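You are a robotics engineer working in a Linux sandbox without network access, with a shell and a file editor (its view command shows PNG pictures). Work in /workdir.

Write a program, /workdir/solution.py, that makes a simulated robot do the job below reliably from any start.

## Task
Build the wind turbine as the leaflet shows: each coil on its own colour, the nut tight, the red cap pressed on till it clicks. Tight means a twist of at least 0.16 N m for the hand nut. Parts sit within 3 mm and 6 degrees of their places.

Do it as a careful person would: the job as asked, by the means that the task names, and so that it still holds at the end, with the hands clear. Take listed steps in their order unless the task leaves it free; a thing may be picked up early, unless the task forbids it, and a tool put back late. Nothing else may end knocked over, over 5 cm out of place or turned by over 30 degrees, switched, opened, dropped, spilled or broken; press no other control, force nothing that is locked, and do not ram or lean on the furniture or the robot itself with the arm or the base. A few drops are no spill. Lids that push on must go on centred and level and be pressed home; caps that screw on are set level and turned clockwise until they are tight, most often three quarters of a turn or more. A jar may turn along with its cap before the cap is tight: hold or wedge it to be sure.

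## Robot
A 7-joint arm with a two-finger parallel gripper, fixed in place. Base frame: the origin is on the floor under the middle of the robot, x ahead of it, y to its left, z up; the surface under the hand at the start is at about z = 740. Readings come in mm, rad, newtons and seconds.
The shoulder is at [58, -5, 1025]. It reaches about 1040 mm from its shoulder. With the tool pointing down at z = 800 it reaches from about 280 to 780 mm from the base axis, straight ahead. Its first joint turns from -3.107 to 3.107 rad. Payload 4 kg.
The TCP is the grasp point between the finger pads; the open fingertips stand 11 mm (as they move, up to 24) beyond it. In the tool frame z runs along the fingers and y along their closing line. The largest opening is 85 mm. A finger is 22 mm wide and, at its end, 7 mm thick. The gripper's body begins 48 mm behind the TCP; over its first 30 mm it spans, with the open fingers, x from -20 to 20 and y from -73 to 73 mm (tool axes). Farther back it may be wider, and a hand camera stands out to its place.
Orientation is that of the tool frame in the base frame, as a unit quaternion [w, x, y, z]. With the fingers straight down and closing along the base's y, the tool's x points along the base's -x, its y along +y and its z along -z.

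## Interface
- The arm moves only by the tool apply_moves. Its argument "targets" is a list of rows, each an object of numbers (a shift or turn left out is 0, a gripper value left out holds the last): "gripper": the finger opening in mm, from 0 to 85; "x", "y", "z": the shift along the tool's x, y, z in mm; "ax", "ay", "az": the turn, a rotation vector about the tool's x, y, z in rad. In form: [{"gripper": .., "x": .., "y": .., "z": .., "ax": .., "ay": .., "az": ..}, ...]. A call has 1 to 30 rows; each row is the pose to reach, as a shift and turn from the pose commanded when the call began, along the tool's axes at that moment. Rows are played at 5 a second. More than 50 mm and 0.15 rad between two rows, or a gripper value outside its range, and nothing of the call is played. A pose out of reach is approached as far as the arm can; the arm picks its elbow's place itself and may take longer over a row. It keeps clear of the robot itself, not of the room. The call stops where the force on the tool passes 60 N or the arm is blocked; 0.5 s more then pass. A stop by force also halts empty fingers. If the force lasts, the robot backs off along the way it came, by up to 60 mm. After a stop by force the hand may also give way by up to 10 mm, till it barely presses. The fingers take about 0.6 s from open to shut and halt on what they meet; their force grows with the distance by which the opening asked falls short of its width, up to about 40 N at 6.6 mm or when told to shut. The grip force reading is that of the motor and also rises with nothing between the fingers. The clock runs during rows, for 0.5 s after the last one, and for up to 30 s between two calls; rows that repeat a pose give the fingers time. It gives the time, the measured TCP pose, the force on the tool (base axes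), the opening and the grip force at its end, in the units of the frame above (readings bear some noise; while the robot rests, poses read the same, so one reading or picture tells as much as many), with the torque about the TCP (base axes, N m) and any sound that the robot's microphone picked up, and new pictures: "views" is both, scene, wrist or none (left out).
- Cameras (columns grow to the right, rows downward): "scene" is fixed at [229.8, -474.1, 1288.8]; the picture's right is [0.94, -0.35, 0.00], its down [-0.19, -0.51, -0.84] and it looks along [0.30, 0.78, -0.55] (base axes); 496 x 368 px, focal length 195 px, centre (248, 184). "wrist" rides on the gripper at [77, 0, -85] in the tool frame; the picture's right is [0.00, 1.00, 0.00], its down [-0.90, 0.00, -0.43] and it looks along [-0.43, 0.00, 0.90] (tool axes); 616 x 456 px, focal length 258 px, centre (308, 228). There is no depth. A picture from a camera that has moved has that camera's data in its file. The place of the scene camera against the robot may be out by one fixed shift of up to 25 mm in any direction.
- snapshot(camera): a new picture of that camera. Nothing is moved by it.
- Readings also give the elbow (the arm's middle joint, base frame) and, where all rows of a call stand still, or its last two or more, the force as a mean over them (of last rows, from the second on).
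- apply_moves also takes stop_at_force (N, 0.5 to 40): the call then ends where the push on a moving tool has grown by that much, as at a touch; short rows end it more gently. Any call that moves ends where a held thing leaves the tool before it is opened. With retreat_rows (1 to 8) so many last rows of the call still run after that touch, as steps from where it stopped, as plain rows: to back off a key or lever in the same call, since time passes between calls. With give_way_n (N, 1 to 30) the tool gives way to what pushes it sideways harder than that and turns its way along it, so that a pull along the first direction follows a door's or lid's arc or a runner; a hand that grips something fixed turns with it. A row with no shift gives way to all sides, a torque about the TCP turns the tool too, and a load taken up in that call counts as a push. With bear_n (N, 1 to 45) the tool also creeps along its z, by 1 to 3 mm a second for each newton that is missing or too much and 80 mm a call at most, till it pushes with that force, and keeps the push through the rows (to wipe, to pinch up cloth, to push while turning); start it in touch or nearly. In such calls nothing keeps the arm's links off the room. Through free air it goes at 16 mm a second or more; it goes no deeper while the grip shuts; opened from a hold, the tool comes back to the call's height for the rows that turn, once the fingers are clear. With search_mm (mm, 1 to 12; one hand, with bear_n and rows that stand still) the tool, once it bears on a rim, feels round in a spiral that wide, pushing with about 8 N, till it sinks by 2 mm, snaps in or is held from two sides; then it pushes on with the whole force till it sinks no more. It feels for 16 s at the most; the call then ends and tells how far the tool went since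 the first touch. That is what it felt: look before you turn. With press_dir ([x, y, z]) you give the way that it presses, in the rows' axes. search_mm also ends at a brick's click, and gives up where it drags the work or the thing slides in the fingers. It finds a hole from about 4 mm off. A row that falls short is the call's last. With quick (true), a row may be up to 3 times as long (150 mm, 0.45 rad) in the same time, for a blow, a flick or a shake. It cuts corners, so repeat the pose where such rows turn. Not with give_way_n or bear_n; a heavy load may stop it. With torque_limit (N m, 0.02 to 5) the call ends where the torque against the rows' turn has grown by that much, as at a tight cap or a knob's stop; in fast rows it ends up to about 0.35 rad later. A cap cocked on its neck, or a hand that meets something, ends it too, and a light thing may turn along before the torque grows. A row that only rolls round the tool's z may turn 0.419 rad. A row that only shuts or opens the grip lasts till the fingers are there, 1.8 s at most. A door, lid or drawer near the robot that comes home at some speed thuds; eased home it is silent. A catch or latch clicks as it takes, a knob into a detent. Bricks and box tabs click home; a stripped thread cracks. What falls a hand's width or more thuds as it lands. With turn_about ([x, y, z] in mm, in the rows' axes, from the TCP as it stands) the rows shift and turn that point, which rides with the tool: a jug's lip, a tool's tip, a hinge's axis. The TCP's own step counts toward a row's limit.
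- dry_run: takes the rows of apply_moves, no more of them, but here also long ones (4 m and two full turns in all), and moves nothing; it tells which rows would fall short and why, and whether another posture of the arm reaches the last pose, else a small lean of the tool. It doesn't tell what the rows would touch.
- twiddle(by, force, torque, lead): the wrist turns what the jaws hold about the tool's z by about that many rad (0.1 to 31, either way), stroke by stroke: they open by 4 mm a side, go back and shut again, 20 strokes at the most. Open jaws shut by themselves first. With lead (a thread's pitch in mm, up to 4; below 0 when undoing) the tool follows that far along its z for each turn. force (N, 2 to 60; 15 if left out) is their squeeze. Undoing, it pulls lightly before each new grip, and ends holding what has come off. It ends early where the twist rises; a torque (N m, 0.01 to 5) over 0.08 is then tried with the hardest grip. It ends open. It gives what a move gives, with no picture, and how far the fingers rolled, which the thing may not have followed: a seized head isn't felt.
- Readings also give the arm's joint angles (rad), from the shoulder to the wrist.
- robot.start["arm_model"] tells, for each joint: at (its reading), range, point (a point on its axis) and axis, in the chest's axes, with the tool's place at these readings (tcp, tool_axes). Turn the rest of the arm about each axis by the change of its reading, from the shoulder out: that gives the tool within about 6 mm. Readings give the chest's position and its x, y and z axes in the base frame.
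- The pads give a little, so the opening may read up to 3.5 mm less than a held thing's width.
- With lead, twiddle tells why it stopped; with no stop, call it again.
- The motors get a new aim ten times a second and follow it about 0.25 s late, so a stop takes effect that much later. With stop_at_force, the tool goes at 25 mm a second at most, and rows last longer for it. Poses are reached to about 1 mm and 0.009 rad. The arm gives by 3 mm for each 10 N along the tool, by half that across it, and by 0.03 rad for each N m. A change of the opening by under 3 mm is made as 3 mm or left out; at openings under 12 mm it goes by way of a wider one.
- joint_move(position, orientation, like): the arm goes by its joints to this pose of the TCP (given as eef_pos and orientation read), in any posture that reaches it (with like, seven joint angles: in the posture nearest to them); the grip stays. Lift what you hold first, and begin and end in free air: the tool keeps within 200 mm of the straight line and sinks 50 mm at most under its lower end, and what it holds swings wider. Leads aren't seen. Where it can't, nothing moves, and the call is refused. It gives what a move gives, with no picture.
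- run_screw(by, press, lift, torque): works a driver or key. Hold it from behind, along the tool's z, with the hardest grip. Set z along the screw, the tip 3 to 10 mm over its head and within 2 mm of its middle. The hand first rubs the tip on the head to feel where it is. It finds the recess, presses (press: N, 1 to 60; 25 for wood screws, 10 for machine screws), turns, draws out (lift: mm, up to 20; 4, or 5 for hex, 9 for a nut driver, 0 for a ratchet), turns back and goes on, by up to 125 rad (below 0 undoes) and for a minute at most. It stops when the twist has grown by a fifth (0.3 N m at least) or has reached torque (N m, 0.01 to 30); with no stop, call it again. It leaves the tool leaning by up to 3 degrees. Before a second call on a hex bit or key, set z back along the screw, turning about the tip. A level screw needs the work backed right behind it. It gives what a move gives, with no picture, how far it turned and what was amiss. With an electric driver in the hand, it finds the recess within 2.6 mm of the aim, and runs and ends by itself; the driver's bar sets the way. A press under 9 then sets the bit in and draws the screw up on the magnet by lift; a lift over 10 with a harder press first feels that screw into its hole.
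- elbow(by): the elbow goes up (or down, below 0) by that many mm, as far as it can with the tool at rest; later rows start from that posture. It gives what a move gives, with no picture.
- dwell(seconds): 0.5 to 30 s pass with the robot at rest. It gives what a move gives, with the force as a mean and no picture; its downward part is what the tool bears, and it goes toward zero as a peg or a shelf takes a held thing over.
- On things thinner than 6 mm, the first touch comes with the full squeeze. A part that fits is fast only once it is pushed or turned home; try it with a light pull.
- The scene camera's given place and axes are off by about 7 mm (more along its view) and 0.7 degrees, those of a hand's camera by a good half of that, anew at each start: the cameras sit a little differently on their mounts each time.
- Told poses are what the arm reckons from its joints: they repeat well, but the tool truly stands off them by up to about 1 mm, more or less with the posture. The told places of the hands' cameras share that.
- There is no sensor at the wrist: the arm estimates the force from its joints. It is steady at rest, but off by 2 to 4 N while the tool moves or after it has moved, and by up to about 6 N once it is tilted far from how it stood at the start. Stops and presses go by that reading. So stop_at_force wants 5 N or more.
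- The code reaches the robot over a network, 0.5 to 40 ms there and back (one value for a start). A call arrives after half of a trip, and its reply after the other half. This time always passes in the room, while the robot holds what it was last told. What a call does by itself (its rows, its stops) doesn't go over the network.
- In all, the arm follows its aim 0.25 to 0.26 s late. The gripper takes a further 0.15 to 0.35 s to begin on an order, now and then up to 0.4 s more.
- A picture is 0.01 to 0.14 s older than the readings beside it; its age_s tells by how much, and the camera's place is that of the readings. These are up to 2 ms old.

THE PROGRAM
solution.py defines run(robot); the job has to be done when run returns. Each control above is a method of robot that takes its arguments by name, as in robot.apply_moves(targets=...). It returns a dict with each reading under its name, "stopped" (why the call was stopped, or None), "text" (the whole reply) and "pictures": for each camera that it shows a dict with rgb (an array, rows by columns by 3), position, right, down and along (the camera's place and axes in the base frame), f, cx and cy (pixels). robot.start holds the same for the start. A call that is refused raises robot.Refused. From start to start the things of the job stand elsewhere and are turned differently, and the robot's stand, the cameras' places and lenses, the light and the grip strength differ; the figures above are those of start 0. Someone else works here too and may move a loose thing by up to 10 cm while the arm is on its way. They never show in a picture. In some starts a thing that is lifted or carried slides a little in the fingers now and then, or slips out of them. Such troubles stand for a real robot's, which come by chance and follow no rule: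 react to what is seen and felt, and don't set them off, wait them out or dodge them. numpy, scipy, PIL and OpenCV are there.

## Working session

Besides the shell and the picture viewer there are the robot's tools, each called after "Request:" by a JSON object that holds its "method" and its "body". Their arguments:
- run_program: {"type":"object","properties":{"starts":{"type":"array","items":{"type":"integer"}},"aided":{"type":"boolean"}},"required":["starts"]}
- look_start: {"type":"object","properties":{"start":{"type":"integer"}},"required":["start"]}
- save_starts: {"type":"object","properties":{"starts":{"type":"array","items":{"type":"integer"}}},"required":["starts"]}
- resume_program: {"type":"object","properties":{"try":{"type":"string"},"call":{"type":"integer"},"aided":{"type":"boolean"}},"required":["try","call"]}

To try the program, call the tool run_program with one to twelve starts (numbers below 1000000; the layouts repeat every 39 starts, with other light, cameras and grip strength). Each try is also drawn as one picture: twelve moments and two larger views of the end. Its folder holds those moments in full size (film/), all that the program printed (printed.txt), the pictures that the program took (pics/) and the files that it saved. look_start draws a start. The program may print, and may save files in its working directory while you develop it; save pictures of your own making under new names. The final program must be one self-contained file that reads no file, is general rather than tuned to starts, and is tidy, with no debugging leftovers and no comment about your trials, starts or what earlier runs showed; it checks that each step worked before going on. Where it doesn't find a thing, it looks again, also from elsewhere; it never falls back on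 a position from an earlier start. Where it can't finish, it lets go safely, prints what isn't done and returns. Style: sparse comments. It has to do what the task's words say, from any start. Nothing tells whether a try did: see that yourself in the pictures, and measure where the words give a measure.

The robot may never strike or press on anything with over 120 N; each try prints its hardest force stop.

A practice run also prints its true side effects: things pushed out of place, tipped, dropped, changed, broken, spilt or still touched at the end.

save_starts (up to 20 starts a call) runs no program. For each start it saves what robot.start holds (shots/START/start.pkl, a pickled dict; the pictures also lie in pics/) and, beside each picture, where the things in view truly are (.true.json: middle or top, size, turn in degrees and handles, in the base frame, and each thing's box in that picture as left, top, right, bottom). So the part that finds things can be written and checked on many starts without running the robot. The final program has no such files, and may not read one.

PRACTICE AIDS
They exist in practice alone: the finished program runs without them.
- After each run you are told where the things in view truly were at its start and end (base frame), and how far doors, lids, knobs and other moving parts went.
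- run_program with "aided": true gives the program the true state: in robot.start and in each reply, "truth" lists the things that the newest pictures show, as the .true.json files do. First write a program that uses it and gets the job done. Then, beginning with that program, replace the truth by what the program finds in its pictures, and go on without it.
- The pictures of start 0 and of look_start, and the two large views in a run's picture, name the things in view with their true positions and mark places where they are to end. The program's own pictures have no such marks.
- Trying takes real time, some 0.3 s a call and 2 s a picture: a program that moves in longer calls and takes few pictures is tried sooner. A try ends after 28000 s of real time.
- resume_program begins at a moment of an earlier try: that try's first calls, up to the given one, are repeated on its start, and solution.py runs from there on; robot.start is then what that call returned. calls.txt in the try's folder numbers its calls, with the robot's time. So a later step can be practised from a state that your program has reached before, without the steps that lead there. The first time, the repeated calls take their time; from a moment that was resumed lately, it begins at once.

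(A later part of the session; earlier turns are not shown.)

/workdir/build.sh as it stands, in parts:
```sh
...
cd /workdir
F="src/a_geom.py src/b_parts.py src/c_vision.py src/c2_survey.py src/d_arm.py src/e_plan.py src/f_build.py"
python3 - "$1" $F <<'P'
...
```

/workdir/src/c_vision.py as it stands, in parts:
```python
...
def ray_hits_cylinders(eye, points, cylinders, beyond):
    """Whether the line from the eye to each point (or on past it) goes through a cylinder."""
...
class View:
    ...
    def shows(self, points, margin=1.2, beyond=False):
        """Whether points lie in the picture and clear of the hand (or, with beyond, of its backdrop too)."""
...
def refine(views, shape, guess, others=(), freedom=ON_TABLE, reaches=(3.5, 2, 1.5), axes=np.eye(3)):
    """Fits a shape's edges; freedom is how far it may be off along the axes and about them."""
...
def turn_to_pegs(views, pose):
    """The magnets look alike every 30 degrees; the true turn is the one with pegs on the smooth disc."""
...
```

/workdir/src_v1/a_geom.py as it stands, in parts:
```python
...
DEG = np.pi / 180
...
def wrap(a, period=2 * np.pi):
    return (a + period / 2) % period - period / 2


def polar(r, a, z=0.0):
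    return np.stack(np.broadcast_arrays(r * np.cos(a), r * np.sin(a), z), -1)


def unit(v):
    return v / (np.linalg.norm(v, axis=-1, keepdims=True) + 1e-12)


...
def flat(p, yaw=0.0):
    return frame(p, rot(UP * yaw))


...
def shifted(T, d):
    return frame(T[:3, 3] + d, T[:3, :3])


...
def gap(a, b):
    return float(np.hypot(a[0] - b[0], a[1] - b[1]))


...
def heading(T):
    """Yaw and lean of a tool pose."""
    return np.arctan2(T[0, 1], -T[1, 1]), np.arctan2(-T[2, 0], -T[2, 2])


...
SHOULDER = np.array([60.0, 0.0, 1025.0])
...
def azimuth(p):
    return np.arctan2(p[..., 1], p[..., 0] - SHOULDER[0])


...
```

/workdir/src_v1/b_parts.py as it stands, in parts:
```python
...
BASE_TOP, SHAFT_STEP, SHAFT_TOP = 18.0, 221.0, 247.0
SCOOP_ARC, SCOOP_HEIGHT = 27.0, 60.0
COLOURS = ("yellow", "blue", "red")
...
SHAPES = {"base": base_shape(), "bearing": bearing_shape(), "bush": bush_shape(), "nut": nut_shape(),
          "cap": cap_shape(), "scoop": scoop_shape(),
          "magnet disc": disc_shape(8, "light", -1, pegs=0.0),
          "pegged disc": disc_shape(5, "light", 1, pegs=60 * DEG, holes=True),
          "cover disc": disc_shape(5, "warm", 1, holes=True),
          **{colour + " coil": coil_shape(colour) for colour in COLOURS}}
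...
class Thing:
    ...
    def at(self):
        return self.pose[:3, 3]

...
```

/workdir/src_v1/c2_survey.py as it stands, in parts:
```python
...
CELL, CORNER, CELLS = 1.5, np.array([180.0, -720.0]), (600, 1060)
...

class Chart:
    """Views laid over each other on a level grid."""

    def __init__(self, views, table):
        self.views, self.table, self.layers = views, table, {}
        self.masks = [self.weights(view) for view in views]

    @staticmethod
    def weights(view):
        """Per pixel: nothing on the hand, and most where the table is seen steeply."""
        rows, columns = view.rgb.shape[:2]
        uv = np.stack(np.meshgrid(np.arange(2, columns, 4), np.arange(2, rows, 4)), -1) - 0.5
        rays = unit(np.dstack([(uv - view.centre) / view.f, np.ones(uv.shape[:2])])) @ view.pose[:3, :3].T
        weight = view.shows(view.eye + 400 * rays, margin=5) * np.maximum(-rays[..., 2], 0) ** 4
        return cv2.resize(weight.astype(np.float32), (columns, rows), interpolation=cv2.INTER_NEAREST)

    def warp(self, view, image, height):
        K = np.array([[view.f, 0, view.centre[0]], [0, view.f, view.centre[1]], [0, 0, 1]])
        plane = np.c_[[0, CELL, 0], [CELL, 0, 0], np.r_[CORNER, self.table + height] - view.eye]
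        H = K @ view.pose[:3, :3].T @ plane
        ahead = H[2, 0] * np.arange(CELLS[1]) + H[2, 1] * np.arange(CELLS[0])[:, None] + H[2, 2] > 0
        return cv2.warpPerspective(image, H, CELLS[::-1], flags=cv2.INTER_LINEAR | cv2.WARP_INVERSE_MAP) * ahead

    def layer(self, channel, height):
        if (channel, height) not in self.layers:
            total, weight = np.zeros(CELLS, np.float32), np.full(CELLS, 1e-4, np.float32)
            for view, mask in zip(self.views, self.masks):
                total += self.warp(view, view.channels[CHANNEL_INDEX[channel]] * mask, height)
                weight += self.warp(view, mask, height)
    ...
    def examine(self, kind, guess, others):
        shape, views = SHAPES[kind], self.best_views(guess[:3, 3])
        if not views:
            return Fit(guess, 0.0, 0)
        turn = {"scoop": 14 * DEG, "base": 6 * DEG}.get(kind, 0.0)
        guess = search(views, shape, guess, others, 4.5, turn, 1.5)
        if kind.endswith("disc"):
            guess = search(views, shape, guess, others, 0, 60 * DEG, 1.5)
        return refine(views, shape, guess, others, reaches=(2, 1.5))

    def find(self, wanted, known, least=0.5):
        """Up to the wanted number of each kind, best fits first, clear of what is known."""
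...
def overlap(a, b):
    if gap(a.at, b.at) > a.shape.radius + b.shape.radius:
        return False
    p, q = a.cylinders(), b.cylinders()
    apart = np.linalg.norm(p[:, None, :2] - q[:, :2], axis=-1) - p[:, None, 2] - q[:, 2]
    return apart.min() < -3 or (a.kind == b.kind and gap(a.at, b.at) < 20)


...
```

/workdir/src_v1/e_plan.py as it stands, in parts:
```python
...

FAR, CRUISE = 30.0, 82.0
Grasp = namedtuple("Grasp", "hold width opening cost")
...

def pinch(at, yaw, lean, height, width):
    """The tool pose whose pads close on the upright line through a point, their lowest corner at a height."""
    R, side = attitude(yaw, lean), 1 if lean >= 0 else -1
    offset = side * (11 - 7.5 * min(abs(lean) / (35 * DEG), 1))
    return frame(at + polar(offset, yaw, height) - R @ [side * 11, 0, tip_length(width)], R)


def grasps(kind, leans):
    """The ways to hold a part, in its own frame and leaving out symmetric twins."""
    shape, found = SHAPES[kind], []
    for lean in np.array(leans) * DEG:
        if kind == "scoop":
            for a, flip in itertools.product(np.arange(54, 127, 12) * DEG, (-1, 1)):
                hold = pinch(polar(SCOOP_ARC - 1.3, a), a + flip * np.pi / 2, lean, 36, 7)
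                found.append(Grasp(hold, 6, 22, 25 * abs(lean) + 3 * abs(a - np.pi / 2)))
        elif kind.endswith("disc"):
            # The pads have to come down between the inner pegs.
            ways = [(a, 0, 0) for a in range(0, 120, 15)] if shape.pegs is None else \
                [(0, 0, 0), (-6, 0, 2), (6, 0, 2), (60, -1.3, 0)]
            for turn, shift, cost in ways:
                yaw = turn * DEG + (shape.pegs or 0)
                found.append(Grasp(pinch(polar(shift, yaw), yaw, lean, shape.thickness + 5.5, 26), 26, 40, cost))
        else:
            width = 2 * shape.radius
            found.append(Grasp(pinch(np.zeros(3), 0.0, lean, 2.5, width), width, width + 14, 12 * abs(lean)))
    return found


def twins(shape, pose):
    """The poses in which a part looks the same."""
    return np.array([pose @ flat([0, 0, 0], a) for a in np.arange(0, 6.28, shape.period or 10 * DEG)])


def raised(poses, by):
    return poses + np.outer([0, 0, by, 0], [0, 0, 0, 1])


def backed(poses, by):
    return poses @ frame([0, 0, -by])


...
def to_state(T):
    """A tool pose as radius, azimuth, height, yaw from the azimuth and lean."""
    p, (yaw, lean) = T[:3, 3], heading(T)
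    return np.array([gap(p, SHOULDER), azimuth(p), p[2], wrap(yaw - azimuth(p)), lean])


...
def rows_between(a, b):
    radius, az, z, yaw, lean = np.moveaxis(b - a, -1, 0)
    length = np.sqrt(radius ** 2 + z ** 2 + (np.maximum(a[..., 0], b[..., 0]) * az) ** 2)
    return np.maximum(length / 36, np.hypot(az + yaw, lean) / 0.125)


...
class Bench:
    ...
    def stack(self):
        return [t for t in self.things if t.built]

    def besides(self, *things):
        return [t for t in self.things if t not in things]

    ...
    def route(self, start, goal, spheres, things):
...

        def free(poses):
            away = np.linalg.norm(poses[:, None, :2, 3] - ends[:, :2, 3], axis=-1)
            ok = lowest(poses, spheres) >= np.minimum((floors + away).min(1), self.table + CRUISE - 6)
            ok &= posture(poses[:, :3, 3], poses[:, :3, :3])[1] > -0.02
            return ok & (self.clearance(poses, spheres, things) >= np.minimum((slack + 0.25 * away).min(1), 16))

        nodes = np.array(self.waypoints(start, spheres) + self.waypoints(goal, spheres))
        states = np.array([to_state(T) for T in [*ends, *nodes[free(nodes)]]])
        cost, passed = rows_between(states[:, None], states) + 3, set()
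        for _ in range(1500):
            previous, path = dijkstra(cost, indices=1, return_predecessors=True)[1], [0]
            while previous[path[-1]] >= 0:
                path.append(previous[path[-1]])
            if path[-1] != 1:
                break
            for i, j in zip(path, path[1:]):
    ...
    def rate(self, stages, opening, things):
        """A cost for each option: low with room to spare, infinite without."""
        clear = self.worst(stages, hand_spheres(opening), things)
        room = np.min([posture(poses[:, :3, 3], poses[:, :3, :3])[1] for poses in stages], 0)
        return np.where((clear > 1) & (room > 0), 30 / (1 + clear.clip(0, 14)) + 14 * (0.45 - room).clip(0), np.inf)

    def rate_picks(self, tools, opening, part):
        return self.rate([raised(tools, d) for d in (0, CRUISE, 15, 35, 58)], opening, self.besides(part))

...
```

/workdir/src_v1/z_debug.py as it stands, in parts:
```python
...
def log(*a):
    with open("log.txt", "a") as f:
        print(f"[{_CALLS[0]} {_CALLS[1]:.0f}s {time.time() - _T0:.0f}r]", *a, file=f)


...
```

```bash
cd /workdir; for r in 003 004 005 006 007; do echo == $r; tail -n +34 runs/${r}_start0/solution.py | grep -n -i "grip=\|gripper" | head -8 | cut -c1-200; done; python3 - <<'E'
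import json,glob,numpy as np
for s in range(20):
    T=json.load(open(glob.glob(f'shots/{s}/pics/*scene.true.json')[0]))
    T=T if isinstance(T,list) else T.get('things',T)
    b=[t for t in T if t['name']=='turbine base'][0]; c=np.array(b['centre'][:2]); a=np.radians(b['yaw']+90); c=c-7*np.array([np.cos(a),np.sin(a)])
    d=np.hypot(c[0]-60,c[1]); u=-(c-[60,0])/d
    near=sorted((round(float(np.hypot(*(np.array(t['centre'][:2])-c)))),t['name']) for t in T if t is not b and np.dot(np.array(t['centre'][:2])-c,u)>0.5*np.hypot(*(np.array(t['centre'][:2])-c)))[:2]
    print(s,c.round(),round(d),near)
E
```

```text
== 003
== 004
== 005
4:    a.go([320,-250,1110],att(70),views='both',grip=30,hold=5)
5:    a.go([320,-250,1110],att(-20),views='both',grip=0,hold=1)
6:    a.go([450,0,1080],att(0),grip=85)
== 006
46:    a.go([509,-35,790],att(70,0),views='wrist',hold=1,grip=50)
49:    a.go([400,240,785],att(70,0),views='wrist',hold=1,grip=85)
58:        a.go([658,625,800],att(200,38),views='wrist',hold=4,grip=g)
== 007
46:    a.go([509,-35,790],att(70,0),views='wrist',hold=1,grip=50)
49:    a.go([400,240,785],att(70,0),views='wrist',hold=1,grip=85)
58:        a.go([658,625,800],att(200,38),views='wrist',hold=4,grip=g)
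0 [640. 150.] 599 [(137, 'yellow coil'), (152, 'red coil')]
1 [590. 200.] 566 [(141, 'wind scoop'), (197, 'wind scoop')]
2 [640.   0.] 580 [(197, 'wind scoop'), (216, 'blue coil')]
3 [590. 150.] 551 [(150, 'blue coil'), (156, 'yellow coil')]
4 [690.  50.] 632 [(168, 'blue coil'), (176, 'yellow coil')]
5 [665. 171.] 629 [(155, 'yellow coil'), (229, 'blue coil')]
6 [720.  31.] 661 [(148, 'yellow coil'), (211, 'wind scoop')]
7 [590. 100.] 539 [(170, 'red coil'), (197, 'wind scoop')]
8 [725. 189.] 691 [(182, 'red coil'), (206, 'blue coil')]
9 [640.   0.] 580 [(164, 'yellow coil'), (197, 'red coil')]
10 [540. 150.] 503 [(176, 'yellow coil'), (201, 'ball bearing')]
11 [540. 100.] 490 [(153, 'yellow coil'), (184, 'red coil')]
12 [590. 100.] 539 [(171, 'yellow coil'), (194, 'wind scoop')]
13 [640. 150.] 599 [(193, 'wind scoop'), (214, 'yellow coil')]
14 [640. 100.] 589 [(174, 'wind scoop'), (176, 'blue coil')]
15 [590. 200.] 566 [(154, 'blue coil'), (155, 'yellow coil')]
16 [540. 150.] 503 [(126, 'red coil'), (184, 'wind scoop')]
17 [640.   0.] 580 [(139, 'ball bearing'), (150, 'yellow coil')]
18 [582. -17.] 522 [(177, 'yellow coil'), (204, 'wind scoop')]
19 [640. 100.] 589 [(157, 'red coil'), (191, 'yellow coil')]
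```

```bash
cd /workdir; python3 - <<'E'
s=open('src/c2_survey.py').read()
a=s.index('class Chart:'); b=s.index('    def warp(')
s=s[:a]+'''class Chart:
    """Views laid over each other on a level grid, leaving out the hand and the built parts."""

    def __init__(self, views, table, built=()):
        self.views, self.table, self.layers = views, table, {}
        self.masks = [self.weights(view, built) for view in views]

    def weights(self, view, built):
        """Per pixel: most where the table is seen steeply."""
        rows, columns = view.rgb.shape[:2]
        uv = np.stack(np.meshgrid(np.arange(2, columns, 4), np.arange(2, rows, 4)), -1) - 0.5
        rays = unit(np.dstack([(uv - view.centre) / view.f, np.ones(uv.shape[:2])])) @ view.pose[:3, :3].T
        weight = view.shows(view.eye + 400 * rays, margin=5) * np.maximum(-rays[..., 2], 0) ** 4
        for thing in built:
            cylinders = thing.cylinders() + [0, 0, 2, 0, 0]
            cylinders = cylinders[cylinders[:, 4] > self.table + 1]
            weight *= ~ray_hits_cylinders(view.eye, view.eye + rays.reshape(-1, 3) * 900, cylinders,
                                          False).reshape(weight.shape)
        return cv2.resize(weight.astype(np.float32), (columns, rows), interpolation=cv2.INTER_NEAREST)

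'''+s[b:]
s=s.replace('''        return refine(views, shape, guess, others, reaches=(2, 1.5))

    def find''','''        fit = refine(views, shape, guess, others, reaches=(2, 1.5))
        return fit._replace(pose=turn_to_pegs(views, fit.pose)) if kind == "magnet disc" else fit

    def find''')
s=s.replace('''    apart = np.linalg.norm(p[:, None, :2] - q[:, :2], axis=-1) - p[:, None, 2] - q[:, 2]
    return apart.min() < -3 or (a.kind == b.kind and gap(a.at, b.at) < 20)''','''    apart = np.linalg.norm(p[:, None, :2] - q[:, :2], axis=-1) - p[:, None, 2] - q[:, 2]
    apart = np.maximum(apart, np.maximum(p[:, None, 3] - q[:, 4], q[:, 3] - p[:, None, 4]))
    return apart.min() < -3 or (a.kind == b.kind and np.linalg.norm(a.at - b.at) < 20)''')
open('src/c2_survey.py','w').write(s)

s=open('src/e_plan.py').read()
a=s.index('FAR, CRUISE'); b=s.index('def pinch(')
s=s[:a]+'''FAR, CRUISE, SHAFT_REACH = 30.0, 82.0, 645.0
LEANS = {"scoop": (0, 18, -18), "nut": (0,), "cap": (0,), "bush": (0, 35),
         **{c + " coil": (0, 18, -18, 35, -35) for c in COLOURS}}
ANY_LEAN = (0, -18, 35, -35, -48, -60)
Grasp = namedtuple("Grasp", "hold width opening cost")
Plan = namedtuple("Plan", "part grasp tool seat")


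class Seat(namedtuple("Seat", "kind parent offset")):
    """A place for a part: on a built part or, without a parent, on the table."""

    @property
    def pose(self):
        return self.parent.pose @ self.offset if self.parent else self.offset

    @property
    def on_shaft(self):
        return bool(self.parent) and gap(self.offset[:3, 3], (0, 0)) < 1


'''+s[b:]
a=s.index('def grasps('); b=s.index('def twins(')
s=s[:a]+'''def grasps(kind, leans=None):
    """The ways to hold a part, in its own frame and leaving out symmetric twins."""
    shape, found = SHAPES[kind], []
    for lean in np.array(leans or LEANS.get(kind, (35,))) * DEG:
        if kind == "scoop":
            for a, flip in itertools.product(np.arange(54, 127, 12) * DEG, (-1, 1)):
                hold = pinch(polar(SCOOP_ARC - 1.3, a), a + flip * np.pi / 2, lean, 36, 7)
                found.append(Grasp(hold, 6, 22, 25 * abs(lean) + 3 * abs(a - np.pi / 2)))
        elif kind.endswith("disc"):
            # The pads have to come down between the inner pegs.
            ways = [(a, 0, 0) for a in range(0, 120, 15)] if shape.pegs is None else \\
                [(0, 0, 0), (-6, 0, 2), (6, 0, 2), (60, -1.3, 0)]
            for turn, shift, cost in ways if abs(lean) > 30 * DEG else ():
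                yaw = turn * DEG + (shape.pegs or 0)
                hold = pinch(polar(shift, yaw), yaw + np.pi * (lean < 0), lean, shape.thickness + 5.5, 26)
                found.append(Grasp(hold, 26, 40, cost + 12 * abs(lean)))
        else:
            width = 2 * shape.radius
            found.append(Grasp(pinch(np.zeros(3), 0.0, lean, 2.5, width), width, width + 14, 12 * abs(lean)))
    return found


'''+s[b:]
s=s.replace('''    p, (yaw, lean) = T[:3, 3], heading(T)
    return np.array([gap(p, SHOULDER), azimuth(p), p[2], wrap(yaw - azimuth(p)), lean])''','''    p, (yaw, lean) = T[..., :3, 3], heading(T)
    radius = np.linalg.norm((p - SHOULDER)[..., :2], axis=-1)
    return np.stack([radius, azimuth(p), p[..., 2], wrap(yaw - azimuth(p)), lean], -1)''')
s=s.replace('states = np.array([to_state(T) for T in [*ends, *nodes[free(nodes)]]])','states = to_state(np.vstack([ends, nodes[free(nodes)]]))')
s=s.replace('''    def besides(self''','''    def plate(self):
        """The topmost of the base and the built discs."""
        return [t for t in self.stack() if t.shape.radius > 80][-1]

    def besides(self''')
a=s.index('    def rate_picks(')
s=s[:a]+'''    def rate_picks(self, tools, grasp, part):
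        return self.rate([raised(tools, d) for d in (0, CRUISE, 15, 35, 58)], grasp.opening, self.besides(part))

    def entry_height(self, seat):
        """How far over its seat a part has to be to come in from the side."""
        return self.things[0].at[2] + SHAFT_TOP + 10 - seat.pose[2, 3] if seat.on_shaft else 24.0

    def rate_places(self, seats, hold, grasp, part=None):
        """The seats in all their equivalent turns, the tool's pose at each, and their costs."""
        seats = [seat._replace(offset=o) for seat in seats for o in twins(SHAPES[seat.kind], seat.offset)]
        tools, height = np.array([seat.pose @ hold for seat in seats]), self.entry_height(seats[0])
        stages = [raised(tools, d) for d in np.linspace(0, height, 2 + int(height / 40))]
        if seats[0].on_shaft:
            others = [t for t in self.loose() if t is not part]
            return seats, tools, self.rate(stages + [backed(tools, 70)], grasp.opening, others)
        return seats, tools, self.rate(stages + [raised(tools, 50)], grasp.width + 8, self.besides(part))

    def plan(self, parts, seats, leans=None):
        """The part, grasp and seat that leave the most room, with a short way between them; or None."""
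        best, least = None, np.inf
        for grasp in grasps(seats[0].kind, leans):
            if grasp.cost > least:
                continue
            places, ends, place_costs = self.rate_places(seats, grasp.hold, grasp)
            for part in parts if np.isfinite(place_costs).any() else ():
                tools = twins(part.shape, part.pose) @ grasp.hold
                costs = (grasp.cost + self.rate_picks(tools, grasp, part)[:, None] + place_costs
                         + 0.06 * rows_between(to_state(tools)[:, None], to_state(ends)))
                i, j = np.unravel_index(costs.argmin(), costs.shape)
                if costs[i, j] < least:
                    best, least = Plan(part, grasp, tools[i], places[j]), costs[i, j]
        log("plan", seats[0].kind, leans, round(least, 1))  #dbg
        return best

    def free_seats(self, part):
        """Places on the bare table within easy reach, the roomiest first."""
        edge = distance_transform_edt(self.bare)[::8, ::8].ravel() * CELL
        spots = CORNER + 8 * CELL * np.argwhere(np.ones_like(self.bare[::8, ::8]))
        room, reach = edge - 10, np.linalg.norm(spots - SHOULDER[:2], axis=1)
        for thing in self.besides(part):
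            room = np.minimum(room, np.linalg.norm(spots - thing.at[:2], axis=1) - thing.shape.radius)
        room -= part.shape.radius
        merit = np.minimum(room, 60) - 0.4 * (abs(reach - 520) - 90).clip(0)
        merit -= 0.02 * np.linalg.norm(spots - part.at[:2], axis=1)
        merit[room < 12] = -np.inf
        seats = []
        while len(seats) < 8 and np.isfinite(merit.max()):
            spot = spots[merit.argmax()]
            merit[np.linalg.norm(spots - spot, axis=1) < 60] = -np.inf
            seats += [Seat(part.kind, None, flat(np.r_[spot, self.table], a))
                      for a in np.arange(0, part.shape.period or 0.1, 30 * DEG)]
        return seats

    def plan_handover(self, parts, seats):
        """A plan that sets one of the parts down where it can be taken with a grasp that suits a seat."""
        fitting = [g for g in grasps(seats[0].kind) if np.isfinite(self.rate_places(seats, g.hold, g)[2]).any()]
        for part in sorted(parts, key=lambda t: gap(t.at, SHOULDER)) if fitting else ():
            spots = self.free_seats(part)
            poses = np.array([twins(part.shape, spot.pose) for spot in spots]).reshape(-1, 4, 4)
            costs = np.min([g.cost + self.rate_picks(poses @ g.hold, g, part) for g in fitting], 0)
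            costs = costs.reshape(len(spots), -1).min(1)
            good = [spot for spot, cost in zip(spots, costs) if cost < costs.min() + 3]
            if good and (plan := self.plan([part], good, ANY_LEAN)):
                return plan
        return None

    def plan_clearing(self, points):
        """A plan that takes the loose part nearest to the points out of the way."""
        def distance(p):
            return min(gap(p, point) for point in points)

        for part in sorted(self.loose(), key=lambda t: distance(t.at) - t.shape.radius)[:5]:
            spots = [s for s in self.free_seats(part) if distance(s.pose[:3, 3]) > distance(part.at) + 60]
            if spots and distance(part.at) > 1 and (plan := self.plan([part], spots, ANY_LEAN)):
                return plan
        return None

    def plan_pull(self):
        """A grip on the shaft and a free shift that bring it within the upright hand's reach; or None."""
        base, loose = self.things[0], self.loose()
        tools = np.array([pinch(base.at, yaw, 35 * DEG, 36, 10) for yaw in np.arange(0, 6.28, 10 * DEG)])
        for length, side in itertools.product(range(10, 160, 5), (0, 15, -15, 30, -30, 45, -45)):
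            shift = -polar(length, azimuth(base.at) + side * DEG)
            if gap(base.at + shift, SHOULDER) > SHAFT_REACH - 10 or any(
                    gap(base.at + shift * k, t.at) < 93 + t.shape.radius for t in loose for k in (0.5, 1)):
                continue
            ends = np.array([shifted(tool, shift) for tool in tools])
            costs = self.rate([tools, ends, backed(tools, 70), backed(ends, 70)], 30, loose)
            if np.isfinite(costs.min()):
                return tools[costs.argmin()], shift
        return None
'''
open('src/e_plan.py','w').write(s)

s=open('src/a_geom.py').read()
s=s.replace('return np.arctan2(T[0, 1], -T[1, 1]), np.arctan2(-T[2, 0], -T[2, 2])','return np.arctan2(T[..., 0, 1], -T[..., 1, 1]), np.arctan2(-T[..., 2, 0], -T[..., 2, 2])')
open('src/a_geom.py','w').write(s)
E
```

```text
(no output)
```

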